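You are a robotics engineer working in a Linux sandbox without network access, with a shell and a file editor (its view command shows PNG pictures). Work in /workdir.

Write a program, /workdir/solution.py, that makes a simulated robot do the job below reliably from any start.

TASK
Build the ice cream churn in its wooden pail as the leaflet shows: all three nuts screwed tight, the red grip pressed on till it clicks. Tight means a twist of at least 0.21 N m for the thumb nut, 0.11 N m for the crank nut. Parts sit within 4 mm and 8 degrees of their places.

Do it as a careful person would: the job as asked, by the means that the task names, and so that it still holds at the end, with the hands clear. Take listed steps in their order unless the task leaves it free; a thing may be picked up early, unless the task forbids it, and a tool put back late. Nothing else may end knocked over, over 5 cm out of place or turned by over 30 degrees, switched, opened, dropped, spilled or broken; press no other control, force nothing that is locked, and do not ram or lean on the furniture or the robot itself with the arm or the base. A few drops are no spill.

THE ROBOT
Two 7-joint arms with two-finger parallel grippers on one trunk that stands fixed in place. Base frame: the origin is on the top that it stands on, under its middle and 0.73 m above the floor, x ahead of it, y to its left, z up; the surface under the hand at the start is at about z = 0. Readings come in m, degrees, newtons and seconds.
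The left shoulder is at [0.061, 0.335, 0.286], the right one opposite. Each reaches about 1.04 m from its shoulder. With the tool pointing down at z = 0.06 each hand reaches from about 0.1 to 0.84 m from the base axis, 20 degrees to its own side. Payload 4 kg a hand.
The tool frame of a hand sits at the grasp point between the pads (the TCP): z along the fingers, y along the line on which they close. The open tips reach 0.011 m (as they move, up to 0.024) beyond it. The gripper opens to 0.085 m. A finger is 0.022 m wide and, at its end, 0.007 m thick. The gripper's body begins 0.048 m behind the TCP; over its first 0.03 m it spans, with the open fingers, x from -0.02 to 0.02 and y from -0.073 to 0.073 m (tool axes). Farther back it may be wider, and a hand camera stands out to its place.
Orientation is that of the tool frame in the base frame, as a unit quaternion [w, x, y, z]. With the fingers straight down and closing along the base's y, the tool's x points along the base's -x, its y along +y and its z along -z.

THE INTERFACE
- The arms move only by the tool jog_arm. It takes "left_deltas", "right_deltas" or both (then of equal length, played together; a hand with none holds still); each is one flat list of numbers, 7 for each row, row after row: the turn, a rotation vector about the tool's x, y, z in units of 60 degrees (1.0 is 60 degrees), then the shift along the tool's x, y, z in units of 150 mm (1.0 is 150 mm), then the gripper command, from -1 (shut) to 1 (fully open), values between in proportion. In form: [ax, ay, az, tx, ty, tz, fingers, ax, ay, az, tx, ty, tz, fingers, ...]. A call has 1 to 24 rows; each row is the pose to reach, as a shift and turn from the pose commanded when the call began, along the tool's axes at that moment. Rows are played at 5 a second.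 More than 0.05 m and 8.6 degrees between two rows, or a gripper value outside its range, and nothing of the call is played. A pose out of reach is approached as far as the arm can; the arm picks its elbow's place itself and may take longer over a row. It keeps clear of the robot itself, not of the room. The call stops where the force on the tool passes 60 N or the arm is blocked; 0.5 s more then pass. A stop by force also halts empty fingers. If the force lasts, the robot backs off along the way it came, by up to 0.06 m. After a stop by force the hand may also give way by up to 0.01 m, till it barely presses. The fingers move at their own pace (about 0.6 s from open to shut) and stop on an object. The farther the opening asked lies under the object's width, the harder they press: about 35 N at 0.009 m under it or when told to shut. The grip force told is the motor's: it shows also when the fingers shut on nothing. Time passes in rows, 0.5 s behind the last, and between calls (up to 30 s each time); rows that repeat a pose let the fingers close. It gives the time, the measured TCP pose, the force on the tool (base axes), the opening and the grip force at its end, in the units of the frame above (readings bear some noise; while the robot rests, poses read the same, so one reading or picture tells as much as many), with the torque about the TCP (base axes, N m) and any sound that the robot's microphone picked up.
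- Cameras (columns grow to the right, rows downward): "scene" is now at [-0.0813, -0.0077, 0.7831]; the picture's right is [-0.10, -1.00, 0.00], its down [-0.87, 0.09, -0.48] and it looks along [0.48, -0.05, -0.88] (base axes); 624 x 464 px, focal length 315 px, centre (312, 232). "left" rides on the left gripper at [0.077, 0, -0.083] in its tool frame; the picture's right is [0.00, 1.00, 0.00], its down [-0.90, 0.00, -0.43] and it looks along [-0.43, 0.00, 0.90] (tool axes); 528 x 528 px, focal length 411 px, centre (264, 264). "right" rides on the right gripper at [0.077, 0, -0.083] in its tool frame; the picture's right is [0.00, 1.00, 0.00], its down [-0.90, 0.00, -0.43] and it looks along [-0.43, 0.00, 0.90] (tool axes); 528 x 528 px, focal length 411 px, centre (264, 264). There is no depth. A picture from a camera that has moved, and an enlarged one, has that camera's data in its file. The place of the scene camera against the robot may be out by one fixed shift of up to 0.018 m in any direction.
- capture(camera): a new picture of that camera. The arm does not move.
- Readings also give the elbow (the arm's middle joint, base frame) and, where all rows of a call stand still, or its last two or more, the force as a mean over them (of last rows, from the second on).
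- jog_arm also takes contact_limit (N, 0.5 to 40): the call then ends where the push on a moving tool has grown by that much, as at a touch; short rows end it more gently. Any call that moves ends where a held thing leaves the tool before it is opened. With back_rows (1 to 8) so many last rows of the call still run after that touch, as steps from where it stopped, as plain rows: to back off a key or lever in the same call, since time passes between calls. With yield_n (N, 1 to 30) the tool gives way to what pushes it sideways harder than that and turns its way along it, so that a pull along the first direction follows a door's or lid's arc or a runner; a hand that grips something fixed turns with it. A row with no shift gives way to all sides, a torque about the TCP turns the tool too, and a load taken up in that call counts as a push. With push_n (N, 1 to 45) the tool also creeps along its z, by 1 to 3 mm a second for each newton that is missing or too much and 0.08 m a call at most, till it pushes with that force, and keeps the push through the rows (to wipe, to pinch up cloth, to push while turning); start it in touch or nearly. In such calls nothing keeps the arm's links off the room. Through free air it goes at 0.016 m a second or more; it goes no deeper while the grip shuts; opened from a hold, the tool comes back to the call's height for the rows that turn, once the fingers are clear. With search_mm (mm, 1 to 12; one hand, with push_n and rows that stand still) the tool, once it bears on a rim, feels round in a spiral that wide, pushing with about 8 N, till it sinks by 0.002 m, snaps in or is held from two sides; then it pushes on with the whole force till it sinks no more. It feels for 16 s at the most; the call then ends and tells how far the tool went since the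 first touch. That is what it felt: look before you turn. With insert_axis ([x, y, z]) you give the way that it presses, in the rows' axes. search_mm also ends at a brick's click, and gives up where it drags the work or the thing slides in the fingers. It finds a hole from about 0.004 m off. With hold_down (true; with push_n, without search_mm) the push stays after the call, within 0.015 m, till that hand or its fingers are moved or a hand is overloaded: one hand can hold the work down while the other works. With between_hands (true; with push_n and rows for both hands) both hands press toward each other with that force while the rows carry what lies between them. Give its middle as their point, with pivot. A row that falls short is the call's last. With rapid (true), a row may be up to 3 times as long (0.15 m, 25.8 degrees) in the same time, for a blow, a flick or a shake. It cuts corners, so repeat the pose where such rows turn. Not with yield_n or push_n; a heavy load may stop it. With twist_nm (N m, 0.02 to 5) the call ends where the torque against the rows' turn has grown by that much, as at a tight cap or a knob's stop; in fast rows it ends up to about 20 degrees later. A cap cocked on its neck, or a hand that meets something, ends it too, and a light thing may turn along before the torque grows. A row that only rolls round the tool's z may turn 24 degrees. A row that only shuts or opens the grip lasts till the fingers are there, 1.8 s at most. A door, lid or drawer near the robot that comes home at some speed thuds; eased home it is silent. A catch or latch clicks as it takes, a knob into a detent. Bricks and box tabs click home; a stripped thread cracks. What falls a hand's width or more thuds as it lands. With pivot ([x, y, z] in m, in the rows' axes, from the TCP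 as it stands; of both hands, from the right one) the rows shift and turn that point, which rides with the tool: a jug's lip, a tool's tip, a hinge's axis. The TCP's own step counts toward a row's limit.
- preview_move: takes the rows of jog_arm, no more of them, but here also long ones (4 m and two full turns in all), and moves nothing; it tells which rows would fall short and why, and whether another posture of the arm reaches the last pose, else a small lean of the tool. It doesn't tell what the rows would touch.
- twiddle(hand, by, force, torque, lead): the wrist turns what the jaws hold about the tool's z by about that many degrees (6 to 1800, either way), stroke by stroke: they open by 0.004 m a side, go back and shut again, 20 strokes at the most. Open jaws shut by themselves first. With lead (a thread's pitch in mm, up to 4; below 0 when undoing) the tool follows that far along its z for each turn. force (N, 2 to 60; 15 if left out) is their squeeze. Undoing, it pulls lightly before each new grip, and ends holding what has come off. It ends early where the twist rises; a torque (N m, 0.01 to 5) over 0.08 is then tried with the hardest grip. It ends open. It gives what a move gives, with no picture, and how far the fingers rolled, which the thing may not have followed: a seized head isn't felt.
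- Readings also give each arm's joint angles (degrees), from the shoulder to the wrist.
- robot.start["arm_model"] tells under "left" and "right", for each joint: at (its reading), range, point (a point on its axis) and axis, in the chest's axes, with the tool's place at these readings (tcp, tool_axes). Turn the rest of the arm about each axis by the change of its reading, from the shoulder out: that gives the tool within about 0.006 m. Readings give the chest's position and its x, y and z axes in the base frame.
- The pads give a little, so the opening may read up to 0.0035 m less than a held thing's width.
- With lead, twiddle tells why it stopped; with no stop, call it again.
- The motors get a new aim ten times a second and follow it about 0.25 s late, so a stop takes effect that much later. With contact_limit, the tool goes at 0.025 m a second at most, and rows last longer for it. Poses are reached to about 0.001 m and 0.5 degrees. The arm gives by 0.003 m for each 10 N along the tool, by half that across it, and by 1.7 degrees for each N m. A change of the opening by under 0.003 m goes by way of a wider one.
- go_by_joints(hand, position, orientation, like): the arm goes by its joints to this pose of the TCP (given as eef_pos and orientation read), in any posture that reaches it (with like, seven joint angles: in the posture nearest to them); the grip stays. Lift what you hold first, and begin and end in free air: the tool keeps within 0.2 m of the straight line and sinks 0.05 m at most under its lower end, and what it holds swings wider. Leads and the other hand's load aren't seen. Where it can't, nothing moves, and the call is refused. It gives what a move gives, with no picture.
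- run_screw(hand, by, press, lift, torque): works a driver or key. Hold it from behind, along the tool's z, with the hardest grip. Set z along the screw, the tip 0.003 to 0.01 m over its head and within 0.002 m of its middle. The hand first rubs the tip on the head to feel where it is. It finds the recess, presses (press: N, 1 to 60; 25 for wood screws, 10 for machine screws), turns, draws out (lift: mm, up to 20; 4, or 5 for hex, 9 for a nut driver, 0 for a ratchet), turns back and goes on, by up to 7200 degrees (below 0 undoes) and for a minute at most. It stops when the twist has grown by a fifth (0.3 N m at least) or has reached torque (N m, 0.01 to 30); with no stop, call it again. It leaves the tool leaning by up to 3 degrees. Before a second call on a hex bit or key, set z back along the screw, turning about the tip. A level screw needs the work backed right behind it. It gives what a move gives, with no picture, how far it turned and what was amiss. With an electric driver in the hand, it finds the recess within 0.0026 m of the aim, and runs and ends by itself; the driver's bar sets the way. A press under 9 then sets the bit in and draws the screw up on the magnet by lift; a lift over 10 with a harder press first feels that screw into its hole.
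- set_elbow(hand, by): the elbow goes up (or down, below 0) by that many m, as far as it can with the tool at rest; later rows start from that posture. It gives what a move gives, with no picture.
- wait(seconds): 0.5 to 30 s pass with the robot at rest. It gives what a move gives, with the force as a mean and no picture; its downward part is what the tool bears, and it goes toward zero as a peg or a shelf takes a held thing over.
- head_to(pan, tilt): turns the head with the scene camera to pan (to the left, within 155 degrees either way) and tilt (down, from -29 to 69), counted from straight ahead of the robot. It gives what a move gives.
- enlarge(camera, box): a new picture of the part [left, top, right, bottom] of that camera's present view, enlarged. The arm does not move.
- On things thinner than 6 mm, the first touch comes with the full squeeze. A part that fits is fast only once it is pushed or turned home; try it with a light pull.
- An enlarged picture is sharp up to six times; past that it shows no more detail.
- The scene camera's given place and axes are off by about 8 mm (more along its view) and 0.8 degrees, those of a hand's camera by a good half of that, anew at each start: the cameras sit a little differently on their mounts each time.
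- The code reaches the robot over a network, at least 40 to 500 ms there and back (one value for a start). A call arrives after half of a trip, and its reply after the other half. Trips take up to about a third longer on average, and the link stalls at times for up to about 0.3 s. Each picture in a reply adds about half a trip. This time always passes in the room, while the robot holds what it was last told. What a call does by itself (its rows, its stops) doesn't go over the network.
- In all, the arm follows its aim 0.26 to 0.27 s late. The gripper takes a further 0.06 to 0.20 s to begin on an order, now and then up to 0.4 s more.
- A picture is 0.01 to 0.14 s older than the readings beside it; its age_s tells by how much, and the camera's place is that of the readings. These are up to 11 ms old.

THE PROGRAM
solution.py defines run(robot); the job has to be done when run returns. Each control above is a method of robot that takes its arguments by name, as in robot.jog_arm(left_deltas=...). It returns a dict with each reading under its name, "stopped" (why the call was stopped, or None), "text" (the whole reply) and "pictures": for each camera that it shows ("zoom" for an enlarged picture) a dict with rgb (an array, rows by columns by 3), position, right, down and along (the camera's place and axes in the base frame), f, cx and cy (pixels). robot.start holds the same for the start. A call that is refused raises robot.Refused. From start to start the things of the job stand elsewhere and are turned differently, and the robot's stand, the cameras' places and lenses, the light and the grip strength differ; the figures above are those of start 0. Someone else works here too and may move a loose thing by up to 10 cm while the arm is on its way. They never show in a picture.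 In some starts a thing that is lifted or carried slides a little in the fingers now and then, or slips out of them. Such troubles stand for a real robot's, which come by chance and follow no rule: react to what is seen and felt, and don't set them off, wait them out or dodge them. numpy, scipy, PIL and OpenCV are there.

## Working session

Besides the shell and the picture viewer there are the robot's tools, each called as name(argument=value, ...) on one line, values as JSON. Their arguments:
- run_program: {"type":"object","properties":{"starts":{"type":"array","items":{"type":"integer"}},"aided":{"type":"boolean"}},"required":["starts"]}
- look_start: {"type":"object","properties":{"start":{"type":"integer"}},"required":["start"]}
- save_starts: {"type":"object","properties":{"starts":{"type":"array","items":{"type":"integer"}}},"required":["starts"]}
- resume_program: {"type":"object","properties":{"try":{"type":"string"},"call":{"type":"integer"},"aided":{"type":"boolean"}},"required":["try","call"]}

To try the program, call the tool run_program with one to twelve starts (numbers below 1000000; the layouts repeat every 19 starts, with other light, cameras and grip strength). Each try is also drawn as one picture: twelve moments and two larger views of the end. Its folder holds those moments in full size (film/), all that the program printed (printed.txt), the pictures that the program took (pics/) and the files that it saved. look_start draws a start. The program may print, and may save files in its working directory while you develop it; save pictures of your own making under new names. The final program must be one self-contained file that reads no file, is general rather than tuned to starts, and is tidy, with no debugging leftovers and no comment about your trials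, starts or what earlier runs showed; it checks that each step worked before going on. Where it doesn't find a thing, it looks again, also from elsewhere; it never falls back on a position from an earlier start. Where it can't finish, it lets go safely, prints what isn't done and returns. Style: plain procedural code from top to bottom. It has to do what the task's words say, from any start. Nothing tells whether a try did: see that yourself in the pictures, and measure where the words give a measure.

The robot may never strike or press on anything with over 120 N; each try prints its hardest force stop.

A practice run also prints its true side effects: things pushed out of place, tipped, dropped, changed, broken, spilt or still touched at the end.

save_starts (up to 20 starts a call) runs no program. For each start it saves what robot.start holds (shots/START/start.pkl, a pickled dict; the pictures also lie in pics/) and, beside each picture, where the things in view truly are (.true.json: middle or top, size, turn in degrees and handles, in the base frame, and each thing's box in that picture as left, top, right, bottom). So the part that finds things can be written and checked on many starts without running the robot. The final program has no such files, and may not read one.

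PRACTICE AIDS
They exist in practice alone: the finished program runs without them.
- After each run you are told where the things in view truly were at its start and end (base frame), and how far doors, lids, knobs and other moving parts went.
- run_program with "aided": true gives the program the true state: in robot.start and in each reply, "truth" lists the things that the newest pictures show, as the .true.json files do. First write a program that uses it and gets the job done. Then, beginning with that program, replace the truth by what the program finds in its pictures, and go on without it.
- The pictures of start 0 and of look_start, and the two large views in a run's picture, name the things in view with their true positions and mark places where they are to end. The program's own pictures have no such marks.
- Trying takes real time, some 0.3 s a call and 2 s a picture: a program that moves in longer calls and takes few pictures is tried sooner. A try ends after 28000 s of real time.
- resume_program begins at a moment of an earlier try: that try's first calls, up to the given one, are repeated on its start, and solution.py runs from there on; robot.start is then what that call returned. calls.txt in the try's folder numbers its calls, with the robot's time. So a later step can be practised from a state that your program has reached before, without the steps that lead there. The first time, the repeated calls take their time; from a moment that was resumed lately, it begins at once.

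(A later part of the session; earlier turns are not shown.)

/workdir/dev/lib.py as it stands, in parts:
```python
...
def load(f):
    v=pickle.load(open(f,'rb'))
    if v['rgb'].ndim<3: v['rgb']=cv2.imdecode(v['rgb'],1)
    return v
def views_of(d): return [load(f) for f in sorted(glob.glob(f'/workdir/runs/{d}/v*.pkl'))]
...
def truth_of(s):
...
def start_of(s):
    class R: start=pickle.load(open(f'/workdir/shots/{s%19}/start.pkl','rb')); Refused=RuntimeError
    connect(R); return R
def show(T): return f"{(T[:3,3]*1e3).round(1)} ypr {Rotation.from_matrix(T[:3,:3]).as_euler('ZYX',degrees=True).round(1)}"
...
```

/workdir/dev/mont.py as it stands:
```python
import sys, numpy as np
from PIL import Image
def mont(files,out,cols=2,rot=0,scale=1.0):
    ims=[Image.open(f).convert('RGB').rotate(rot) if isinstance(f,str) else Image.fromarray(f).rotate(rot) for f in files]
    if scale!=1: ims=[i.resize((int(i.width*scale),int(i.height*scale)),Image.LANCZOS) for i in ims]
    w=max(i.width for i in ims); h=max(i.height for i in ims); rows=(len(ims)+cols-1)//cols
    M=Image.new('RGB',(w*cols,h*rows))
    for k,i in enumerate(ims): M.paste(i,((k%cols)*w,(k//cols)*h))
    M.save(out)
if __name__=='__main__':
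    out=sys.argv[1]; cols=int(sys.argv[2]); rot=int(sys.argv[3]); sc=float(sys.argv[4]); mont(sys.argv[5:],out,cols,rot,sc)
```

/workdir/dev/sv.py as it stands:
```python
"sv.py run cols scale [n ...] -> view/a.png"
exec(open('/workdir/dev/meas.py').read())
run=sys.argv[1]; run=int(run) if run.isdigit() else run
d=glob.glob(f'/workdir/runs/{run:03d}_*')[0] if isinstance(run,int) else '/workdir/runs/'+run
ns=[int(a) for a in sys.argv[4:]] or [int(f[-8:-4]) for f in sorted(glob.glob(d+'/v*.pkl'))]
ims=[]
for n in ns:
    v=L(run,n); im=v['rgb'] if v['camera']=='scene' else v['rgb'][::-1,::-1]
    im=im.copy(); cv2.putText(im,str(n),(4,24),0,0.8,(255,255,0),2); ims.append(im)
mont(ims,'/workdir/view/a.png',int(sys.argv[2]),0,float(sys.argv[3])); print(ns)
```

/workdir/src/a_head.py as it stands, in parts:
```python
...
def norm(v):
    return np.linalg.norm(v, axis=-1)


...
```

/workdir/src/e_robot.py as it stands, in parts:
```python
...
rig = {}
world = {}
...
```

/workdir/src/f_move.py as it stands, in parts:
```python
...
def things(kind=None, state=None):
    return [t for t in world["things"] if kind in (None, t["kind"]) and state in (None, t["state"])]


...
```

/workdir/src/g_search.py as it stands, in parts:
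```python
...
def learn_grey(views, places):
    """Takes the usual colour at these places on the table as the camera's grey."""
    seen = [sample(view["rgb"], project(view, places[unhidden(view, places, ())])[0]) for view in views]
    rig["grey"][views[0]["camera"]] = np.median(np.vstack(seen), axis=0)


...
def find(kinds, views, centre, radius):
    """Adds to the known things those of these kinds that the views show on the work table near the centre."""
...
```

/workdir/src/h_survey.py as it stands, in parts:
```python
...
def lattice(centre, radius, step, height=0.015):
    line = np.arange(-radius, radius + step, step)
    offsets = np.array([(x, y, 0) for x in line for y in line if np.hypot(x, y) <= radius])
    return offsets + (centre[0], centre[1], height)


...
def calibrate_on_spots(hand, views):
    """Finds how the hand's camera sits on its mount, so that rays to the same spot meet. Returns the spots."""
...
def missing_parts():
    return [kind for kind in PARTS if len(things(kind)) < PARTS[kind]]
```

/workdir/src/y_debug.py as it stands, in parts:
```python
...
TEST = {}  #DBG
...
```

run_program(starts=[0,1,2,3,4,5,7,8,11,12,17,18], aided=true)

```text
start 0: the program ran to its end; ended at 74 s after 36 calls; force stops 0; side effects: none; picture: runs/026_start0/film.png
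truly, at the start (base frame, m): churn pail middle [0.301, -0.159, 0.089], turned -87.0 degrees; freezer pack middle [0.499, -0.086, 0.048], turned 105.0 degrees; freezer pack middle [0.466, -0.243, 0.048], turned 166.0 degrees; freezer pack middle [0.439, -0.367, 0.048], turned 48.0 degrees; freezer pack middle [0.53, 0.14, 0.048], turned -9.0 degrees; freezer pack middle [0.468, -0.177, 0.048], turned -88.0 degrees; freezer pack middle [0.427, -0.127, 0.048], turned -92.0 degrees; scraper slat middle [0.438, 0.211, 0.054], turned 7.0 degrees; scraper slat middle [0.442, 0.171, 0.054], turned 7.0 degrees; churn can middle [0.13, 0.025, 0.054], turned 176.0 degrees; churn dasher middle [0.437, 0.04, 0.093], turned -89.0 degrees; can lid middle [0.563, -0.494, 0.014], turned -139.0 degrees; churn bridge middle [0.35, -0.31, 0.008], turned 0.0 degrees; bearing bush middle [0.242, 0.203, 0.01], turned 159.0 degrees; churn crank middle [0.141, -0.371, 0.023], turned -84.0 degrees; thumb nut middle [0.275, 0.076, 0.009], turned 98.0 degrees
truly, at the end (base frame, m): churn pail middle [0.301, -0.159, 0.089], turned -87.0 degrees; freezer pack middle [0.499, -0.086, 0.048], turned 105.0 degrees; freezer pack middle [0.466, -0.243, 0.048], turned 166.0 degrees; freezer pack middle [0.439, -0.367, 0.048], turned 48.0 degrees; freezer pack middle [0.53, 0.14, 0.048], turned -9.0 degrees; freezer pack middle [0.468, -0.177, 0.048], turned -88.0 degrees; freezer pack middle [0.427, -0.127, 0.048], turned -92.0 degrees; scraper slat middle [0.438, 0.211, 0.054], turned 7.0 degrees; scraper slat middle [0.442, 0.171, 0.054], turned 7.0 degrees; churn can middle [0.13, 0.025, 0.054], turned 176.0 degrees; churn dasher middle [0.437, 0.04, 0.093], turned -89.0 degrees; can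 lid middle [0.563, -0.494, 0.014], turned -139.0 degrees; churn bridge middle [0.35, -0.31, 0.008], turned 0.0 degrees; bearing bush middle [0.242, 0.203, 0.01], turned 159.0 degrees; churn crank middle [0.141, -0.371, 0.023], turned -84.0 degrees; thumb nut middle [0.275, 0.076, 0.009], turned 98.0 degrees

start 1: the program ran to its end; ended at 69 s after 34 calls; force stops 0; side effects: none; picture: runs/026_start1/film.png
truly, at the start (base frame, m): churn pail middle [0.336, -0.101, 0.089], turned -90.0 degrees; freezer pack middle [0.483, -0.026, 0.048], turned -94.0 degrees; freezer pack middle [0.475, -0.079, 0.048], turned -173.0 degrees; freezer pack middle [0.479, 0.043, 0.048], turned 42.0 degrees; freezer pack middle [0.494, -0.155, 0.048], turned -140.0 degrees; freezer pack middle [0.502, -0.43, 0.048], turned 136.0 degrees; freezer pack middle [0.49, -0.228, 0.048], turned -69.0 degrees; scraper slat middle [0.37, 0.283, 0.054], turned -22.0 degrees; scraper slat middle [0.355, 0.246, 0.054], turned -22.0 degrees; churn can middle [0.28, 0.132, 0.054], turned -160.0 degrees; churn dasher middle [0.515, 0.197, 0.093], turned -44.0 degrees; can lid middle [0.309, -0.384, 0.014], turned -96.0 degrees; churn bridge middle [0.335, -0.26, 0.008], turned 3.0 degrees; bearing bush middle [0.412, 0.091, 0.01], turned 124.0 degrees; churn crank middle [0.187, -0.355, 0.023], turned -47.0 degrees; thumb nut middle [0.165, 0.016, 0.009], turned -171.0 degrees
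truly, at the end (base frame, m): churn pail middle [0.336, -0.101, 0.089], turned -90.0 degrees; freezer pack middle [0.483, -0.026, 0.048], turned -94.0 degrees; freezer pack middle [0.475, -0.079, 0.048], turned -173.0 degrees; freezer pack middle [0.479, 0.043, 0.048], turned 42.0 degrees; freezer pack middle [0.494, -0.155, 0.048], turned -140.0 degrees; scraper slat middle [0.37, 0.283, 0.054], turned -22.0 degrees; scraper slat middle [0.355, 0.246, 0.054], turned -22.0 degrees; churn can middle [0.28, 0.132, 0.054], turned -160.0 degrees; churn dasher middle [0.515, 0.197, 0.093], turned -44.0 degrees; can lid middle [0.309, -0.384, 0.014], turned -96.0 degrees; churn bridge middle [0.335, -0.26, 0.008], turned 3.0 degrees; bearing bush middle [0.412, 0.091, 0.01], turned 124.0 degrees; churn crank middle [0.187, -0.355, 0.023], turned -47.0 degrees; thumb nut middle [0.165, 0.016, 0.009], turned -171.0 degrees; thumb nut middle [0.468, 0.297, 0.009], turned -150.0 degrees; lolly mould middle [0.28, 0.36, 0.038], turned -90.0 degrees

start 2: the program ran to its end; ended at 69 s after 41 calls; force stops 0; side effects: none; picture: runs/026_start2/film.png
truly, at the start (base frame, m): churn pail middle [0.268, -0.297, 0.089], turned -170.0 degrees; freezer pack middle [0.37, 0.099, 0.048], turned -47.0 degrees; freezer pack middle [0.468, -0.2, 0.048], turned -11.0 degrees; freezer pack middle [0.476, -0.313, 0.048], turned 25.0 degrees; freezer pack middle [0.429, -0.443, 0.048], turned -81.0 degrees; freezer pack middle [0.5, -0.002, 0.048], turned -101.0 degrees; freezer pack middle [0.494, -0.468, 0.048], turned -56.0 degrees; scraper slat middle [0.41, 0.027, 0.054], turned -10.0 degrees; scraper slat middle [0.403, -0.013, 0.054], turned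 -10.0 degrees; churn can middle [0.289, -0.042, 0.054], turned 15.0 degrees; churn dasher middle [0.469, -0.122, 0.093], turned -88.0 degrees; can lid middle [0.326, -0.624, 0.014], turned -58.0 degrees; churn bridge middle [0.334, -0.507, 0.008], turned -1.0 degrees; bearing bush middle [0.612, 0.065, 0.01], turned -123.0 degrees; thumb nut middle [0.299, 0.064, 0.009], turned 138.0 degrees; thumb nut middle [0.173, 0.102, 0.009], turned 62.0 degrees
truly, at the end (base frame, m): churn pail middle [0.268, -0.297, 0.089], turned -170.0 degrees; freezer pack middle [0.37, 0.099, 0.048], turned -47.0 degrees; freezer pack middle [0.468, -0.2, 0.048], turned -11.0 degrees; freezer pack middle [0.476, -0.313, 0.048], turned 25.0 degrees; freezer pack middle [0.429, -0.443, 0.048], turned -81.0 degrees; freezer pack middle [0.5, -0.002, 0.048], turned -101.0 degrees; freezer pack middle [0.494, -0.468, 0.048], turned -56.0 degrees; scraper slat middle [0.41, 0.027, 0.054], turned -10.0 degrees; scraper slat middle [0.403, -0.013, 0.054], turned -10.0 degrees; churn can middle [0.289, -0.042, 0.054], turned 15.0 degrees; churn dasher middle [0.469, -0.122, 0.093], turned -88.0 degrees; can lid middle [0.326, -0.624, 0.014], turned -58.0 degrees; churn bridge middle [0.334, -0.507, 0.008], turned -1.0 degrees; bearing bush middle [0.612, 0.065, 0.01], turned -123.0 degrees; thumb nut middle [0.299, 0.064, 0.009], turned 138.0 degrees; thumb nut middle [0.173, 0.102, 0.009], turned 62.0 degrees

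start 3: the program ran to its end; ended at 67 s after 36 calls; force stops 0; side effects: none; picture: runs/026_start3/film.png
truly, at the start (base frame, m): churn pail middle [0.346, -0.109, 0.089], turned -88.0 degrees; freezer pack middle [0.378, 0.111, 0.048], turned -152.0 degrees; freezer pack middle [0.465, -0.369, 0.048], turned 9.0 degrees; freezer pack middle [0.152, -0.024, 0.048], turned -102.0 degrees; freezer pack middle [0.511, -0.017, 0.048], turned -80.0 degrees; freezer pack middle [0.496, -0.132, 0.048], turned -70.0 degrees; freezer pack middle [0.543, -0.366, 0.048], turned 0.0 degrees; scraper slat middle [0.397, 0.211, 0.054], turned 0.0 degrees; scraper slat middle [0.397, 0.171, 0.054], turned 0.0 degrees; churn can middle [0.239, 0.115, 0.054], turned -128.0 degrees; churn dasher middle [0.476, 0.079, 0.093], turned -78.0 degrees; can lid middle [0.248, -0.424, 0.014], turned 91.0 degrees; churn bridge middle [0.399, -0.28, 0.008], turned -3.0 degrees; bearing bush middle [0.52, 0.223, 0.01], turned -64.0 degrees; thumb nut middle [0.44, 0.277, 0.009], turned 98.0 degrees; thumb nut middle [0.108, 0.141, 0.009], turned 98.0 degrees
truly, at the end (base frame, m): churn pail middle [0.346, -0.109, 0.089], turned -88.0 degrees; freezer pack middle [0.378, 0.111, 0.048], turned -152.0 degrees; freezer pack middle [0.152, -0.024, 0.048], turned -102.0 degrees; freezer pack middle [0.511, -0.017, 0.048], turned -80.0 degrees; freezer pack middle [0.496, -0.132, 0.048], turned -70.0 degrees; freezer pack middle [0.543, -0.366, 0.048], turned 0.0 degrees; scraper slat middle [0.397, 0.211, 0.054], turned 0.0 degrees; scraper slat middle [0.397, 0.171, 0.054], turned 0.0 degrees; churn can middle [0.239, 0.115, 0.054], turned -128.0 degrees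; churn dasher middle [0.476, 0.079, 0.093], turned -78.0 degrees; can lid middle [0.248, -0.424, 0.014], turned 91.0 degrees; churn bridge middle [0.399, -0.28, 0.008], turned -3.0 degrees; bearing bush middle [0.52, 0.223, 0.01], turned -64.0 degrees; churn crank middle [0.13, -0.403, 0.023], turned -90.0 degrees; thumb nut middle [0.44, 0.277, 0.009], turned 98.0 degrees; thumb nut middle [0.108, 0.141, 0.009], turned 98.0 degrees

start 4: the program ran to its end; ended at 63 s after 34 calls; force stops 0; side effects: none; picture: runs/026_start4/film.png
truly, at the start (base frame, m): churn pail middle [0.189, -0.055, 0.089], turned 8.0 degrees; freezer pack middle [0.347, -0.044, 0.048], turned 108.0 degrees; freezer pack middle [0.405, 0.019, 0.048], turned -122.0 degrees; freezer pack middle [0.361, -0.128, 0.048], turned 5.0 degrees; freezer pack middle [0.424, -0.14, 0.048], turned 122.0 degrees; freezer pack middle [0.464, -0.029, 0.048], turned -69.0 degrees; freezer pack middle [0.559, 0.242, 0.048], turned 20.0 degrees; scraper slat middle [0.397, 0.289, 0.054], turned -22.0 degrees; scraper slat middle [0.382, 0.252, 0.054], turned -22.0 degrees; churn can middle [0.22, 0.138, 0.054], turned 91.0 degrees; churn dasher middle [0.41, 0.141, 0.093], turned -70.0 degrees; can lid middle [0.338, -0.347, 0.014], turned -73.0 degrees; churn bridge middle [0.284, -0.217, 0.008], turned -1.0 degrees; bearing bush middle [0.147, 0.365, 0.01], turned 176.0 degrees; thumb nut middle [0.313, 0.146, 0.009], turned 179.0 degrees; thumb nut middle [0.005, 0.107, 0.009], turned -6.0 degrees
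truly, at the end (base frame, m): churn pail middle [0.189, -0.055, 0.089], turned 8.0 degrees; freezer pack middle [0.347, -0.044, 0.048], turned 108.0 degrees; freezer pack middle [0.405, 0.019, 0.048], turned -122.0 degrees; freezer pack middle [0.361, -0.128, 0.048], turned 5.0 degrees; freezer pack middle [0.424, -0.14, 0.048], turned 122.0 degrees; freezer pack middle [0.464, -0.029, 0.048], turned -69.0 degrees; freezer pack middle [0.559, 0.242, 0.048], turned 20.0 degrees; scraper slat middle [0.397, 0.289, 0.054], turned -22.0 degrees; scraper slat middle [0.382, 0.252, 0.054], turned -22.0 degrees; churn can middle [0.22, 0.138, 0.054], turned 91.0 degrees; churn dasher middle [0.41, 0.141, 0.093], turned -70.0 degrees; can lid middle [0.338, -0.347, 0.014], turned -73.0 degrees; churn bridge middle [0.284, -0.217, 0.008], turned -1.0 degrees; bearing bush middle [0.147, 0.365, 0.01], turned 176.0 degrees; churn crank middle [0.157, -0.427, 0.023], turned -66.0 degrees; thumb nut middle [0.313, 0.146, 0.009], turned 179.0 degrees

start 5: the program ran to its end; ended at 96 s after 47 calls; force stops 0; side effects: none; picture: runs/026_start5/film.png
truly, at the start (base frame, m): churn pail middle [0.28, -0.3, 0.089], turned -90.0 degrees; freezer pack middle [0.429, -0.301, 0.048], turned 159.0 degrees; freezer pack middle [0.456, -0.403, 0.048], turned 179.0 degrees; freezer pack middle [0.503, -0.58, 0.048], turned -114.0 degrees; freezer pack middle [0.356, -0.127, 0.048], turned 67.0 degrees; freezer pack middle [0.432, -0.575, 0.048], turned -168.0 degrees; freezer pack middle [0.147, -0.324, 0.048], turned -34.0 degrees; scraper slat middle [0.347, 0.055, 0.054], turned 5.0 degrees; scraper slat middle [0.35, 0.015, 0.054], turned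 5.0 degrees; churn can middle [0.197, -0.069, 0.054], turned -171.0 degrees; churn dasher middle [0.491, 0.038, 0.093], turned 127.0 degrees; can lid middle [0.308, -0.609, 0.014], turned -9.0 degrees; churn bridge middle [0.357, -0.466, 0.008], turned -7.0 degrees; bearing bush middle [0.419, -0.11, 0.01], turned 158.0 degrees; thumb nut middle [0.303, -0.102, 0.009], turned -102.0 degrees; thumb nut middle [0.176, 0.023, 0.009], turned 106.0 degrees
truly, at the end (base frame, m): churn pail middle [0.28, -0.3, 0.089], turned -90.0 degrees; freezer pack middle [0.429, -0.301, 0.048], turned 159.0 degrees; freezer pack middle [0.456, -0.403, 0.048], turned 179.0 degrees; freezer pack middle [0.503, -0.58, 0.048], turned -114.0 degrees; freezer pack middle [0.356, -0.127, 0.048], turned 67.0 degrees; freezer pack middle [0.432, -0.575, 0.048], turned -168.0 degrees; freezer pack middle [0.147, -0.324, 0.048], turned -34.0 degrees; scraper slat middle [0.347, 0.055, 0.054], turned 5.0 degrees; scraper slat middle [0.35, 0.015, 0.054], turned 5.0 degrees; churn can middle [0.197, -0.069, 0.054], turned -171.0 degrees; churn dasher middle [0.491, 0.038, 0.093], turned 127.0 degrees; can lid middle [0.308, -0.609, 0.014], turned -9.0 degrees; churn bridge middle [0.357, -0.466, 0.008], turned -7.0 degrees; bearing bush middle [0.419, -0.11, 0.01], turned 158.0 degrees; thumb nut middle [0.303, -0.102, 0.009], turned -102.0 degrees; thumb nut middle [0.176, 0.023, 0.009], turned 106.0 degrees

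start 7: the program ran to its end; ended at 156 s after 71 calls; force stops 0; side effects: none; picture: runs/026_start7/film.png
truly, at the start (base frame, m): churn pail middle [0.23, -0.4, 0.089], turned -90.0 degrees; freezer pack middle [0.395, -0.412, 0.048], turned -30.0 degrees; freezer pack middle [0.059, -0.434, 0.048], turned 165.0 degrees; freezer pack middle [0.264, -0.683, 0.048], turned -53.0 degrees; freezer pack middle [0.372, -0.347, 0.048], turned -89.0 degrees; freezer pack middle [0.267, -0.186, 0.048], turned -101.0 degrees; freezer pack middle [0.364, -0.488, 0.048], turned -95.0 degrees; scraper slat middle [0.263, -0.051, 0.054], turned 8.0 degrees; scraper slat middle [0.269, -0.091, 0.054], turned 8.0 degrees; churn can middle [0.085, -0.193, 0.054], turned 169.0 degrees; churn dasher middle [0.366, -0.212, 0.093], turned -95.0 degrees; can lid middle [0.074, -0.614, 0.014], turned 59.0 degrees; churn bridge middle [0.31, -0.566, 0.008], turned 9.0 degrees; bearing bush middle [0.37, -0.079, 0.01], turned -108.0 degrees; thumb nut middle [-0.013, -0.189, 0.009], turned 106.0 degrees; thumb nut middle [0.013, -0.099, 0.009], turned 168.0 degrees
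truly, at the end (base frame, m): churn pail middle [0.23, -0.4, 0.089], turned -90.0 degrees; freezer pack middle [0.395, -0.412, 0.048], turned -30.0 degrees; freezer pack middle [0.059, -0.434, 0.048], turned 165.0 degrees; freezer pack middle [0.264, -0.683, 0.048], turned -53.0 degrees; freezer pack middle [0.372, -0.347, 0.048], turned -89.0 degrees; freezer pack middle [0.267, -0.186, 0.048], turned -101.0 degrees; freezer pack middle [0.364, -0.488, 0.048], turned -95.0 degrees; scraper slat middle [0.263, -0.051, 0.054], turned 8.0 degrees; scraper slat middle [0.269, -0.091, 0.054], turned 8.0 degrees; churn can middle [0.085, -0.193, 0.054], turned 169.0 degrees; churn dasher middle [0.366, -0.212, 0.093], turned -95.0 degrees; can lid middle [0.074, -0.614, 0.014], turned 59.0 degrees; churn bridge middle [0.31, -0.566, 0.008], turned 9.0 degrees; bearing bush middle [0.37, -0.079, 0.01], turned -108.0 degrees; churn crank middle [0.405, -0.79, 0.023], turned 168.0 degrees; thumb nut middle [-0.013, -0.189, 0.009], turned 106.0 degrees

start 8: the program ran to its end; ended at 66 s after 34 calls; force stops 0; side effects: none; picture: runs/026_start8/film.png
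truly, at the start (base frame, m): churn pail middle [0.341, -0.41, 0.089], turned -91.0 degrees; freezer pack middle [0.303, -0.033, 0.048], turned 108.0 degrees; freezer pack middle [0.481, -0.455, 0.048], turned -105.0 degrees; freezer pack middle [0.216, -0.437, 0.048], turned -92.0 degrees; freezer pack middle [0.498, -0.059, 0.048], turned -49.0 degrees; freezer pack middle [0.485, -0.356, 0.048], turned 96.0 degrees; scraper slat middle [0.392, -0.097, 0.054], turned 24.0 degrees; scraper slat middle [0.408, -0.133, 0.054], turned 24.0 degrees; churn can middle [0.286, -0.18, 0.054], turned 170.0 degrees; churn dasher middle [0.44, -0.225, 0.093], turned -92.0 degrees; can lid middle [0.498, -0.74, 0.014], turned 49.0 degrees; churn bridge middle [0.178, -0.647, 0.008], turned 175.0 degrees; bearing bush middle [0.145, -0.05, 0.01], turned -168.0 degrees; churn crank middle [0.164, -0.745, 0.023], turned -100.0 degrees; thumb nut middle [0.128, -0.229, 0.009], turned -133.0 degrees; thumb nut middle [0.62, -0.114, 0.009], turned 69.0 degrees
truly, at the end (base frame, m): churn pail middle [0.341, -0.41, 0.089], turned -91.0 degrees; freezer pack middle [0.303, -0.033, 0.048], turned 108.0 degrees; freezer pack middle [0.481, -0.455, 0.048], turned -105.0 degrees; freezer pack middle [0.216, -0.437, 0.048], turned -92.0 degrees; freezer pack middle [0.498, -0.059, 0.048], turned -49.0 degrees; freezer pack middle [0.156, -0.478, 0.048], turned 12.0 degrees; freezer pack middle [0.485, -0.356, 0.048], turned 96.0 degrees; scraper slat middle [0.392, -0.097, 0.054], turned 24.0 degrees; scraper slat middle [0.408, -0.133, 0.054], turned 24.0 degrees; churn can middle [0.286, -0.18, 0.054], turned 170.0 degrees; churn dasher middle [0.44, -0.225, 0.093], turned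 -92.0 degrees; can lid middle [0.498, -0.74, 0.014], turned 49.0 degrees; churn bridge middle [0.178, -0.647, 0.008], turned 175.0 degrees; bearing bush middle [0.145, -0.05, 0.01], turned -168.0 degrees; churn crank middle [0.164, -0.745, 0.023], turned -100.0 degrees; thumb nut middle [0.128, -0.229, 0.009], turned -133.0 degrees

start 11: the program ran to its end; ended at 24 s after 14 calls; force stops 0; side effects: none; picture: runs/026_start11/film.png
truly, at the start (base frame, m): churn pail middle [0.591, -0.399, 0.089], turned -46.0 degrees; freezer pack middle [0.657, -0.574, 0.048], turned -103.0 degrees; freezer pack middle [0.759, -0.352, 0.048], turned -109.0 degrees; freezer pack middle [0.448, -0.547, 0.048], turned 141.0 degrees; freezer pack middle [0.509, -0.046, 0.048], turned 42.0 degrees; freezer pack middle [0.717, -0.279, 0.048], turned -55.0 degrees; freezer pack middle [0.835, -0.422, 0.048], turned 84.0 degrees; scraper slat middle [0.459, -0.091, 0.054], turned 47.0 degrees; scraper slat middle [0.488, -0.118, 0.054], turned 47.0 degrees; churn can middle [0.467, -0.253, 0.054], turned -145.0 degrees; churn dasher middle [0.555, -0.176, 0.093], turned -43.0 degrees; can lid middle [0.716, -0.653, 0.014], turned -140.0 degrees; churn bridge middle [0.593, -0.742, 0.008], turned 105.0 degrees; bearing bush middle [0.431, -0.461, 0.01], turned -92.0 degrees; churn crank middle [0.848, -0.549, 0.023], turned 140.0 degrees; thumb nut middle [0.403, -0.023, 0.009], turned -20.0 degrees
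truly, at the end (base frame, m): churn pail middle [0.591, -0.399, 0.089], turned -46.0 degrees; freezer pack middle [0.657, -0.574, 0.048], turned -103.0 degrees; freezer pack middle [0.759, -0.352, 0.048], turned -109.0 degrees; freezer pack middle [0.448, -0.547, 0.048], turned 141.0 degrees; freezer pack middle [0.509, -0.046, 0.048], turned 42.0 degrees; freezer pack middle [0.717, -0.279, 0.048], turned -55.0 degrees; freezer pack middle [0.835, -0.422, 0.048], turned 84.0 degrees; scraper slat middle [0.459, -0.091, 0.054], turned 47.0 degrees; scraper slat middle [0.488, -0.118, 0.054], turned 47.0 degrees; churn can middle [0.467, -0.253, 0.054], turned -145.0 degrees; churn dasher middle [0.555, -0.176, 0.093], turned -43.0 degrees; can lid middle [0.716, -0.653, 0.014], turned -140.0 degrees; churn bridge middle [0.593, -0.742, 0.008], turned 105.0 degrees; bearing bush middle [0.431, -0.461, 0.01], turned -92.0 degrees; churn crank middle [0.848, -0.549, 0.023], turned 140.0 degrees; thumb nut middle [0.403, -0.023, 0.009], turned -20.0 degrees

start 12: the program ran to its end; ended at 81 s after 40 calls; force stops 0; side effects: none; picture: runs/026_start12/film.png
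truly, at the start (base frame, m): churn pail middle [0.33, -0.2, 0.089], turned -90.0 degrees; freezer pack middle [0.362, 0.1, 0.048], turned 156.0 degrees; freezer pack middle [0.451, -0.139, 0.048], turned -91.0 degrees; freezer pack middle [0.198, -0.22, 0.048], turned -143.0 degrees; freezer pack middle [0.515, -0.188, 0.048], turned -83.0 degrees; freezer pack middle [0.457, -0.263, 0.048], turned 99.0 degrees; freezer pack middle [0.52, -0.276, 0.048], turned -90.0 degrees; scraper slat middle [0.483, 0.118, 0.054], turned -15.0 degrees; scraper slat middle [0.473, 0.08, 0.054], turned -15.0 degrees; churn can middle [0.33, 0.006, 0.054], turned 94.0 degrees; churn dasher middle [0.458, -0.011, 0.093], turned -92.0 degrees; can lid middle [0.246, -0.515, 0.014], turned -95.0 degrees; churn bridge middle [0.339, -0.35, 0.008], turned 0.0 degrees; bearing bush middle [0.564, 0.08, 0.01], turned 38.0 degrees; churn crank middle [0.368, -0.43, 0.023], turned 95.0 degrees; thumb nut middle [0.245, 0.032, 0.009], turned 97.0 degrees
truly, at the end (base frame, m): churn pail middle [0.33, -0.2, 0.089], turned -90.0 degrees; freezer pack middle [0.362, 0.1, 0.048], turned 156.0 degrees; freezer pack middle [0.451, -0.139, 0.048], turned -91.0 degrees; freezer pack middle [0.198, -0.22, 0.048], turned -143.0 degrees; freezer pack middle [0.515, -0.188, 0.048], turned -83.0 degrees; freezer pack middle [0.457, -0.263, 0.048], turned 99.0 degrees; freezer pack middle [0.52, -0.276, 0.048], turned -90.0 degrees; scraper slat middle [0.483, 0.118, 0.054], turned -15.0 degrees; scraper slat middle [0.473, 0.08, 0.054], turned -15.0 degrees; churn can middle [0.33, 0.006, 0.054], turned 94.0 degrees; churn dasher middle [0.458, -0.011, 0.093], turned -92.0 degrees; can lid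 middle [0.246, -0.515, 0.014], turned -95.0 degrees; churn bridge middle [0.339, -0.35, 0.008], turned 0.0 degrees; bearing bush middle [0.564, 0.08, 0.01], turned 38.0 degrees; churn crank middle [0.368, -0.43, 0.023], turned 95.0 degrees; thumb nut middle [0.245, 0.032, 0.009], turned 97.0 degrees

start 17: the program ran to its end; ended at 87 s after 42 calls; force stops 0; side effects: none; picture: runs/026_start17/film.png
truly, at the start (base frame, m): churn pail middle [0.229, -0.123, 0.089], turned 180.0 degrees; freezer pack middle [0.163, 0.043, 0.048], turned -37.0 degrees; freezer pack middle [0.383, 0.026, 0.048], turned 17.0 degrees; freezer pack middle [0.501, -0.252, 0.048], turned 84.0 degrees; freezer pack middle [0.457, -0.098, 0.048], turned -57.0 degrees; freezer pack middle [0.508, -0.033, 0.048], turned -105.0 degrees; freezer pack middle [0.446, -0.183, 0.048], turned -34.0 degrees; scraper slat middle [0.529, 0.217, 0.054], turned -20.0 degrees; scraper slat middle [0.515, 0.179, 0.054], turned -20.0 degrees; churn can middle [0.325, 0.14, 0.054], turned -88.0 degrees; churn dasher middle [0.473, 0.065, 0.093], turned 3.0 degrees; can lid middle [0.433, -0.399, 0.014], turned -21.0 degrees; churn bridge middle [0.35, -0.26, 0.008], turned 0.0 degrees; bearing bush middle [0.444, 0.227, 0.01], turned 101.0 degrees; churn crank middle [0.282, -0.451, 0.023], turned 13.0 degrees; thumb nut middle [0.105, 0.249, 0.009], turned -77.0 degrees
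truly, at the end (base frame, m): churn pail middle [0.229, -0.123, 0.089], turned 180.0 degrees; freezer pack middle [0.163, 0.043, 0.048], turned -37.0 degrees; freezer pack middle [0.383, 0.026, 0.048], turned 17.0 degrees; freezer pack middle [0.501, -0.252, 0.048], turned 84.0 degrees; freezer pack middle [0.457, -0.098, 0.048], turned -57.0 degrees; freezer pack middle [0.508, -0.033, 0.048], turned -105.0 degrees; freezer pack middle [0.446, -0.183, 0.048], turned -34.0 degrees; scraper slat middle [0.529, 0.217, 0.054], turned -20.0 degrees; scraper slat middle [0.515, 0.179, 0.054], turned -20.0 degrees; churn can middle [0.325, 0.14, 0.054], turned -88.0 degrees; churn dasher middle [0.473, 0.065, 0.093], turned 3.0 degrees; can lid middle [0.433, -0.399, 0.014], turned -21.0 degrees; churn bridge middle [0.35, -0.26, 0.008], turned 0.0 degrees; bearing bush middle [0.444, 0.227, 0.01], turned 101.0 degrees; churn crank middle [0.282, -0.451, 0.023], turned 13.0 degrees; thumb nut middle [0.105, 0.249, 0.009], turned -77.0 degrees

start 18: the program ran to its end; ended at 193 s after 84 calls; force stops 0; side effects: none; picture: runs/026_start18/film.png
truly, at the start (base frame, m): churn pail middle [0.219, -0.474, 0.089], turned 178.0 degrees; freezer pack middle [0.323, -0.126, 0.048], turned -137.0 degrees; freezer pack middle [0.571, -0.805, 0.048], turned 68.0 degrees; freezer pack middle [0.513, -0.687, 0.048], turned 78.0 degrees; freezer pack middle [0.346, -0.25, 0.048], turned 155.0 degrees; freezer pack middle [0.375, -0.433, 0.048], turned -113.0 degrees; freezer pack middle [0.476, -0.462, 0.048], turned -117.0 degrees; scraper slat middle [0.545, -0.196, 0.054], turned -3.0 degrees; scraper slat middle [0.543, -0.235, 0.054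], turned -3.0 degrees; churn can middle [0.188, -0.292, 0.054], turned 8.0 degrees; churn dasher middle [0.465, -0.325, 0.093], turned -90.0 degrees; can lid middle [0.298, -0.767, 0.014], turned -68.0 degrees; churn bridge middle [0.457, -0.655, 0.008], turned -89.0 degrees; bearing bush middle [0.197, -0.138, 0.01], turned -97.0 degrees; churn crank middle [0.105, -0.708, 0.023], turned -81.0 degrees; thumb nut middle [0.323, -0.328, 0.009], turned 161.0 degrees
truly, at the end (base frame, m): churn pail middle [0.219, -0.474, 0.089], turned 178.0 degrees; freezer pack middle [0.323, -0.126, 0.048], turned -137.0 degrees; freezer pack middle [0.513, -0.687, 0.048], turned 78.0 degrees; freezer pack middle [0.346, -0.25, 0.048], turned 155.0 degrees; freezer pack middle [0.375, -0.433, 0.048], turned -113.0 degrees; freezer pack middle [0.476, -0.462, 0.048], turned -117.0 degrees; scraper slat middle [0.545, -0.196, 0.054], turned -3.0 degrees; scraper slat middle [0.543, -0.235, 0.054], turned -3.0 degrees; churn can middle [0.188, -0.292, 0.054], turned 8.0 degrees; churn dasher middle [0.465, -0.325, 0.093], turned -90.0 degrees; can lid middle [0.298, -0.767, 0.014], turned -68.0 degrees; churn bridge middle [0.457, -0.655, 0.008], turned -89.0 degrees; bearing bush middle [0.197, -0.138, 0.01], turned -97.0 degrees; churn crank middle [0.105, -0.708, 0.023], turned -81.0 degrees; thumb nut middle [0.323, -0.328, 0.009], turned 161.0 degrees; thumb nut middle [0.06, -0.228, 0.009], turned -76.0 degrees
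```

```bash
cd /workdir; cat > dev/t14.py <<'EOF'
exec(open('/workdir/dev/lib.py').read())
for d in sys.argv[1:]:
    s=int(d.split('start')[1]); start_of(s); tr=truth_of(s)
    r,w=pickle.load(open(sorted(glob.glob(f'/workdir/runs/{d}/s*.pkl'))[-1],'rb')); rig.update(r); world.update(w)
    e=np.array([min(((t['T']-U)[:2,3] for k,U in tr if k==t['kind']),key=norm) for t in things() if any(k==t['kind'] for k,U in tr)]).reshape(-1,2)*1e3; far=(norm(e)>20).sum(); e=e[norm(e)<20]
    print(d,'n',len(e),'far',far,'err',e.mean(0).round(2),e.std(0).round(2),'missing',missing_parts(),'others',{k:len(things(k)) for k in ('holder','rack','mould','leaflet')},len(world['views']))
EOF
python3 dev/t14.py $(cd runs; ls -d 026_*); grep -h -E "TROUBLE|leg|<" runs/026_*/log.txt | cut -c1-220 | head -40
```

```text
026_start0 n 16 far 1 err [-1.3  -0.29] [0.41 0.3 ] missing [] others {'holder': 1, 'rack': 1, 'mould': 4, 'leaflet': 1} 14
026_start1 n 16 far 1 err [-0.68  0.2 ] [0.32 0.32] missing [] others {'holder': 1, 'rack': 1, 'mould': 4, 'leaflet': 1} 14
026_start11 n 0 far 0 err [nan nan] [nan nan] missing ['pail', 'pack', 'can', 'dasher', 'slat', 'lid', 'bridge', 'thumb nut', 'bush', 'crank', 'crank nut', 'grip'] others {'holder': 0, 'rack': 0, 'mould': 0, 'leaflet': 0} 0
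026_start12 n 16 far 1 err [-0.76  0.57] [0.37 0.31] missing [] others {'holder': 1, 'rack': 1, 'mould': 3, 'leaflet': 1} 14
026_start17 n 0 far 0 err [nan nan] [nan nan] missing ['pail', 'pack', 'can', 'dasher', 'slat', 'lid', 'bridge', 'thumb nut', 'bush', 'crank', 'crank nut', 'grip'] others {'holder': 0, 'rack': 0, 'mould': 0, 'leaflet': 0} 0
026_start18 n 16 far 0 err [ 0.64 -0.48] [0.39 0.38] missing ['bush'] others {'holder': 1, 'rack': 1, 'mould': 6, 'leaflet': 1} 30
026_start2 n 16 far 0 err [ 0.38 -0.27] [0.43 0.35] missing [] others {'holder': 1, 'rack': 1, 'mould': 3, 'leaflet': 2} 14
026_start3 n 16 far 0 err [-1.03  0.34] [0.37 0.42] missing [] others {'holder': 1, 'rack': 1, 'mould': 4, 'leaflet': 1} 14
026_start4 n 16 far 0 err [0.75 0.82] [0.32 0.27] missing [] others {'holder': 1, 'rack': 1, 'mould': 2, 'leaflet': 1} 14
026_start5 n 16 far 0 err [ 0.72 -0.45] [0.25 0.37] missing [] others {'holder': 1, 'rack': 1, 'mould': 4, 'leaflet': 1} 18
026_start7 n 15 far 0 err [-0.19  0.3 ] [0.34 0.27] missing ['thumb nut'] others {'holder': 1, 'rack': 1, 'mould': 6, 'leaflet': 1} 26
026_start8 n 16 far 1 err [ 0.21 -0.47] [0.37 0.55] missing [] others {'holder': 1, 'rack': 0, 'mould': 4, 'leaflet': 1} 14
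[2 2s] leg left [ 11.  22. -30.  72.  11.  88. 140.] [ 31. -16.   0.  95.  -0. 101.  -0.] [ 11.  22. -30.  72.  11.  88. 140.]
[3 10s] leg right [122. -29.  76.  96.  28.  92. 132.] [ 70.  -7.  38.  85.   8.  96. 130.] [122. -29.  76.  96.  28.  92. 132.]
[4 14s] leg right [ 70.  -7.  38.  85.   8.  96. 130.] [ 18.  15.  -0.  73. -12. 100. 127.] [ 70.  -8.  37.  86.   9.  96. 130.]
[11 27s] leg right [  7. -24.  -9. 116.  -6.  53.   4.] [ 36.  -5.  -0.  96.  11.  82. -55.] [ -2.  -5. -33.  95.   7.  81. -50.]
[20 46s] leg right [  9.  20. -19.  85.   7.  74. -26.] [ 22.  14.  -0.  92. -19.  73.  90.] [-14.  21. -50.  91.  -2.  70.  74.]
[23 54s] leg right [ 20.  14.  -2.  92. -19.  73.  90.] [ 74.   6.  -0.  83.  -1.  93. 157.] [ 45.   8. -35.  82.   4.  92. 152.]
[32 68s] leg right [ 36.  31.  19.  55. -38. 103. 104.] [-20.  -1.  -0.  91.  -9.  85.  66.] [22. -2. 41. 93. -8. 85. 65.]
[2 2s] leg left [-18.  22. -62.  82.  19.  88. 137.] [ 24. -16.   0.  95.  -0. 101.   0.] [-18.  22. -62.  82.  19.  88. 137.]
[3 10s] leg right [-10.  18. -47.  82.  13.  86. 144.] [ 28.  17.  -0.  73.  -6.  95. 124.] [-10.  18. -47.  82.  13.  86. 144.]
[16 34s] leg right [  50.   31.  -10.   66.   26.   96. -121.] [ 36.   6.  -0. 104.   3.  63. -20.] [ 13.   7. -25. 103.   6.  63. -23.]
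[21 45s] leg right [ 24.  -1.  -5. 115. -15.  65.  91.] [ 71.  15.  -0.  71.  -1.  95. 159.] [ 54.  17. -26.  71.   7.  95. 152.]
[26 54s] leg right [ 76.  -3.  -6.  95.  -8.  91. 118.] [ 26.  25.  -0.  72. -31.  76.  78.] [ 40.  26.  23.  71. -41.  81.  85.]
[3 6s] leg right [  -6.   16.   35.   80.   -9.   87. -140.] [ -38.   10.   -0.   81.    3.   94. -143.] [  -6.   16.   35.   80.   -9.   87. -140.]
[10 18s] leg right [-55.  17. -19.  73.   4.  80.   9.] [-40.  10.  -0.  88. -25.  62.  54.] [-64.  11. -30.  87. -17.  59.  47.]
[14 23s] TROUBLE the right camera sees too little to be calibrated
[2 6s] leg right [121. -28.  76.  95.  27.  92. 134.] [ 69.  -6.  38.  84.   8.  96. 131.] [121. -28.  76.  95.  27.  92. 134.]
[3 10s] leg right [ 69.  -6.  38.  84.   8.  96. 131.] [ 17.  15.  -0.  74. -12. 100. 127.] [ 68.  -7.  37.  85.   8.  96. 131.]
[16 35s] leg right [  11.   15.  -12.   96.   13.   78. -130.] [ 17.  12.  -0.  92.  -1.  78. -20.] [ -5.  14. -27.  91.   6.  78. -26.]
[19 42s] leg right [ 16.  12.  -1.  92.  -0.  78. -20.] [29. 11. -0. 92. -5. 77. 90.] [ 11.  12. -23.  91.  -1.  77.  85.]
[22 47s] leg right [28. 11. -0. 92. -5. 77. 90.] [ 55.  11.  -0.  82.  -2.  89. 143.] [ 39.  12. -20.  82.   2.  89. 139.]
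[28 60s] leg right [ 56.  -1. -10.  93.  -2.  92. 147.] [-18.   7.  -0.  84.  -1.  87.  16.] [15.  7. 40. 85. -6. 87. 22.]
[33 67s] leg right [-17.  -3.   1.  95.  -3.  82.  31.] [30. -0.  1. 92.  1. 83. -9.] [  7.   1. -23.  92.   2.  82.  -9.]
[35 72s] leg right [30. -0.  1. 92.  1. 83. -9.] [ 77.   2.  -0.  89.   6.  84. -49.] [ 36.   5. -45.  88.   9.  84. -52.]
[38 79s] leg right [ 71.   3.  -6.  88.   6.  84. -49.] [ 19.  29.  -0.  53.  13.  91. -65.] [ 32.  30.  28.  54.  -2.  90. -56.]
[2 2s] leg left [  8.  22. -34.  74.  12.  88. 140.] [ 30. -16.   0.  95.  -0. 101.  -0.] [  8.  22. -34.  74.  12.  88. 140.]
[3 10s] leg right [-34.  31. -76.  78.  30.  93. 143.] [-29.  24. -38.  79.  -1.  95. 128.] [-34.  31. -76.  78.  30.  93. 143.]
[4 13s] leg right [-29.  24. -38.  79.  -1.  95. 128.] [-24.  17.  -0.  79. -31.  97. 113.] [-29.  25. -38.  78.   0.  95. 128.]
[30 57s] leg right [  2.  23.   8.  72.   2.  83. 109.] [ 19.  23.  -0.  68.  -9.  89. -85.] [ 39.  25.  34.  69. -22.  92. -74.]
[38 80s] leg right [ 28.  14.  -2.  82.   0.  84. -78.] [  7.  38.  -0.  41.  -0. 102. 146.] [ -5.  42. -35.  40.  22. 104. 136.]
[42 86s] TROUBLE the pail was not found
[2 6s] leg right [ -10.   26.   36.   66.  -15.   92. -137.] [ -36.   19.   -0.   69.    3.   97. -145.] [ -10.   26.   36.   66.  -15.   92. -137.]
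[7 15s] leg right [-20.   6. -11.  93.  36.  76. -85.] [-21.  21.  -0.  72.   1.  82.  -8.] [-35.  23. -23.  72.  10.  82. -15.]
[18 33s] leg right [-45.  11. -12.  88.  -3.  79.  63.] [-28.  36.  -0.  50.   5.  89. 137.] [-37.  38. -22.  48.  19.  91. 130.]
[21 40s] leg right [-28.  36.  -1.  50.   6.  89. 137.] [-43.  22.  -0.  69.   3.  96.  21.] [-27.  23.  25.  70.  -6.  97.  29.]
[26 52s] leg right [-55.  -7.   2. 112. -14.  75.  90.] [-22.  -5.  -0. 111.   2.  80.  19.] [-71.  -6. -43. 110.  -1.  81.  26.]
[31 64s] leg right [-37.  -9.  -6. 120.  21.  68. -89.] [ 30. -10.  -0. 108.   8.  70. -35.] [ -1. -10. -25. 107.   2.  70. -27.]
[36 71s] leg right [ 44. -32.   1. 113.   0.  81.   0.] [ 24. -43.  -0. 123. -11.  71.  21.] [ 44. -43.   2. 122.   1.  70.   1.]
[39 75s] leg right [ 24. -43.   0. 123. -10.  71.  20.] [-28. -19.   0. 106. -13.  77.  51.] [ 17. -23.  25. 106.   3.  76.  30.]
[41 81s] leg right [-28. -19.   0. 106. -13.  77.  51.] [-79.   5.  -0.  90. -16.  83.  81.] [-45.   4.  38.  90. -18.  84.  84.]
[44 86s] leg right [-73.   4.   8.  90. -16.  83.  82.] [-133.  -14.   -0.  109.  -27.   83.   87.] [-100.  -17.   24.  109.  -20.   79.   76.]/workdir/dev/t14.py:6: RuntimeWarning: Mean of empty slice.
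  print(d,'n',len(e),'far',far,'err',e.mean(0).round(2),e.std(0).round(2),'missing',missing_parts(),'others',{k:len(things(k)) for k in ('holder','rack','mould','leaflet')},len(world['views']))
numpy/_core/_methods.py:136: RuntimeWarning: invalid value encountered in divide
  ret = um.true_divide(
numpy/_core/_methods.py:222: RuntimeWarning: Degrees of freedom <= 0 for slice
  ret = _var(a, axis=axis, dtype=dtype, out=out, ddof=ddof,
numpy/_core/_methods.py:180: RuntimeWarning: invalid value encountered in divide
  arrmean = um.true_divide(arrmean, div, out=arrmean,
numpy/_core/_methods.py:211: RuntimeWarning: invalid value encountered in divide
  ret = um.true_divide(
```

```bash
cd /workdir; python3 dev/sv.py 026_start11 5 0.5; cp view/a.png view/b.png; python3 dev/sv.py 026_start17 6 0.45; grep -v leg runs/026_start17/log.txt | head
```

```text
[5, 7, 9, 12, 14]
[6, 8, 10, 12, 14, 16, 18, 20, 22, 24, 27, 29, 32, 34, 36, 40, 42]
[14 26s] mount right [-3.44 -0.97 -1.28] [-0.287  0.189  0.341] 806 0.00025
[22 39s] mount right [-4.13 -0.94  0.12] [-0.283  0.247  0.499] 2264 0.00028
[32 60s] mount right [-3.99 -0.94  0.46] [-0.285  0.215  0.533] 3401 0.00028
[42 86s] TROUBLE the pail was not found
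[42 86s] STATE survey
```

View /workdir/view/b.png

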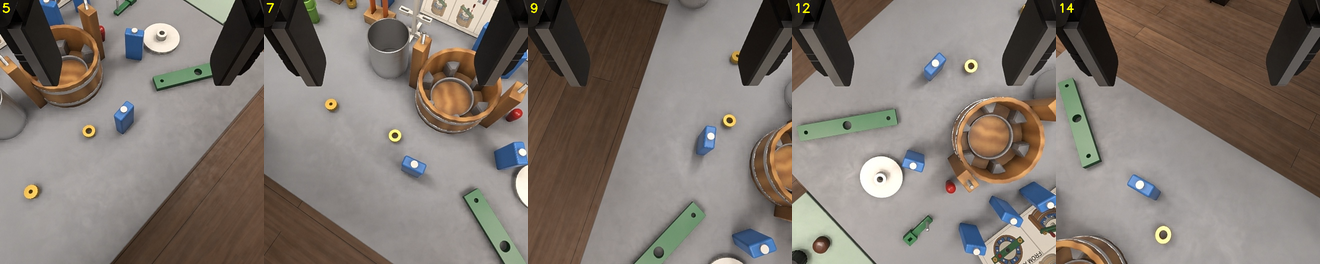

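View /workdir/view/a.png

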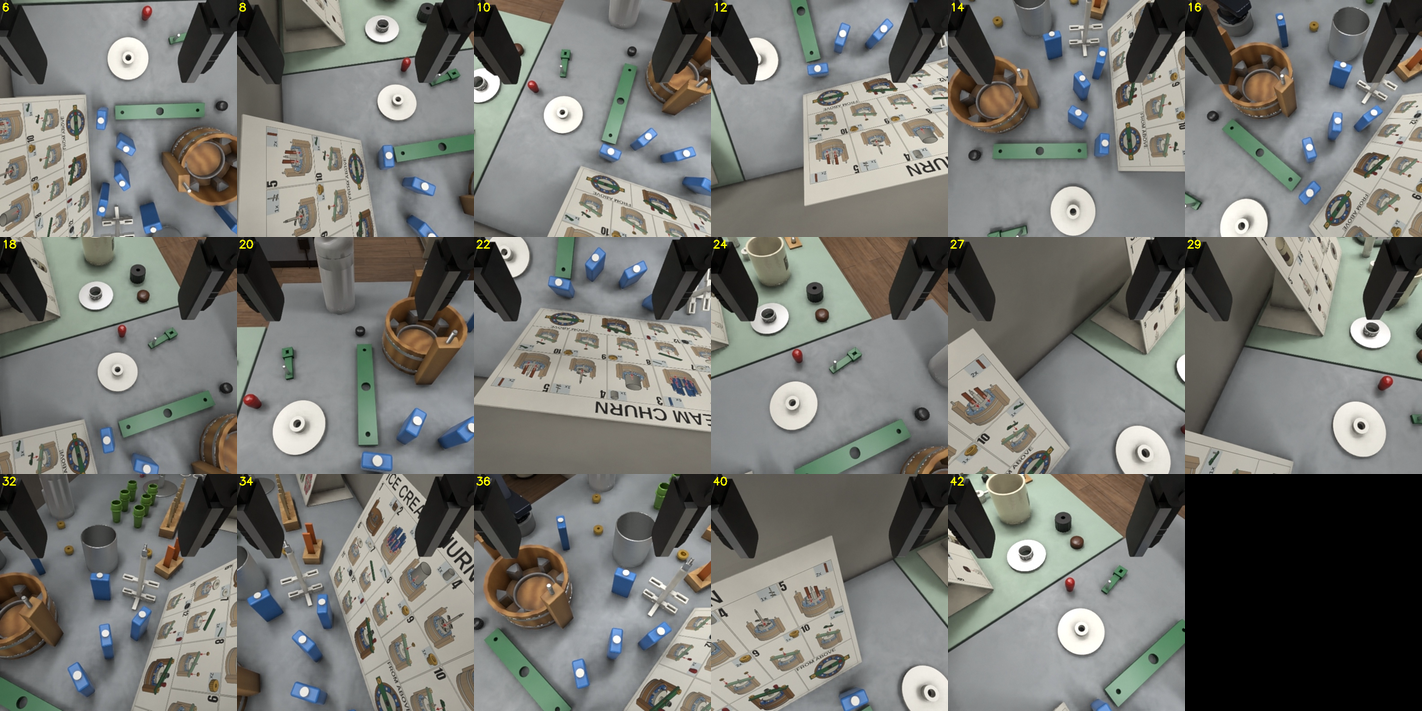

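```bash
cd /workdir; cat > dev/t15.py <<'EOF'
exec(open('/workdir/dev/lib.py').read())
d=sys.argv[1]; s=int(d.split('start')[1]); start_of(s); vs=views_of(d)
home=vs[0]['tool'][:3,3]
for n in (5,9,13):
    world['things']=[]; TEST['props']=[]
    V=vs[:n]; learn_grey(V[:5],lattice(home,0.4,0.03)); print(rig['grey']); calibrate_on_spots('right',V)
    find(['pail'],V,home,0.55)
    for p in TEST['props']: print(p[0],show(p[1]),np.round(p[2:],2))
print([show(T) for k,T in truth_of(s) if k=='pail'])
EOF
python3 dev/t15.py 026_start17
```

```text
{'right': array([144., 146., 146.])}
mount right [-3.37 -0.9  -1.32] [-0.28   0.183  0.303] 826 0.00025
pail [ 226.9 -123.8    0. ] ypr [18.6  0.   0. ] [0.43 0.73 0.79 2.11 0.82]
pail [ 241.8 -115.7    0. ] ypr [32.  0.  0.] [0.17 0.43 0.7  2.22 0.85]
pail [ 237.6 -139.5    0. ] ypr [11.8  0.   0. ] [0.15 0.51 0.64 2.28 0.76]
pail [ 208.8 -133.5    0. ] ypr [166.4   0.    0. ] [0.13 0.5  0.69 1.91 0.7 ]
{'right': array([144., 147., 147.])}
mount right [-4.14 -0.92  0.05] [-0.283  0.252  0.487] 2168 0.00028
pail [ 227.9 -123.4    0. ] ypr [18.2  0.   0. ] [0.45 0.73 0.8  4.14 0.81]
pail [ 245.5 -116.6    0. ] ypr [168.   0.   0.] [0.16 0.49 0.73 4.42 0.82]
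pail [ 204.6 -122.5    0. ] ypr [171.3   0.    0. ] [0.13 0.5  0.8  3.74 0.7 ]
pail [ 231.8 -144.4    0. ] ypr [21.  0.  0.] [0.13 0.47 0.64 4.28 0.79]
{'right': array([143., 146., 146.])}
mount right [-3.98 -0.9   0.47] [-0.28   0.217  0.528] 3302 0.0003
pail [ 228.1 -123.2    0. ] ypr [18.1  0.   0. ] [0.44 0.72 0.8  4.95 0.81]
pail [ 245.6 -116.8    0. ] ypr [168.1   0.    0. ] [0.15 0.49 0.73 5.24 0.81]
pail [ 207.6 -123.1    0. ] ypr [9.8 0.  0. ] [0.12 0.45 0.81 4.54 0.73]
pail [ 225.6 -145.     0. ] ypr [11.1  0.   0. ] [0.12 0.54 0.71 4.96 0.75]
['[ 229. -123.    0.] ypr [180.   0.   0.]']
```

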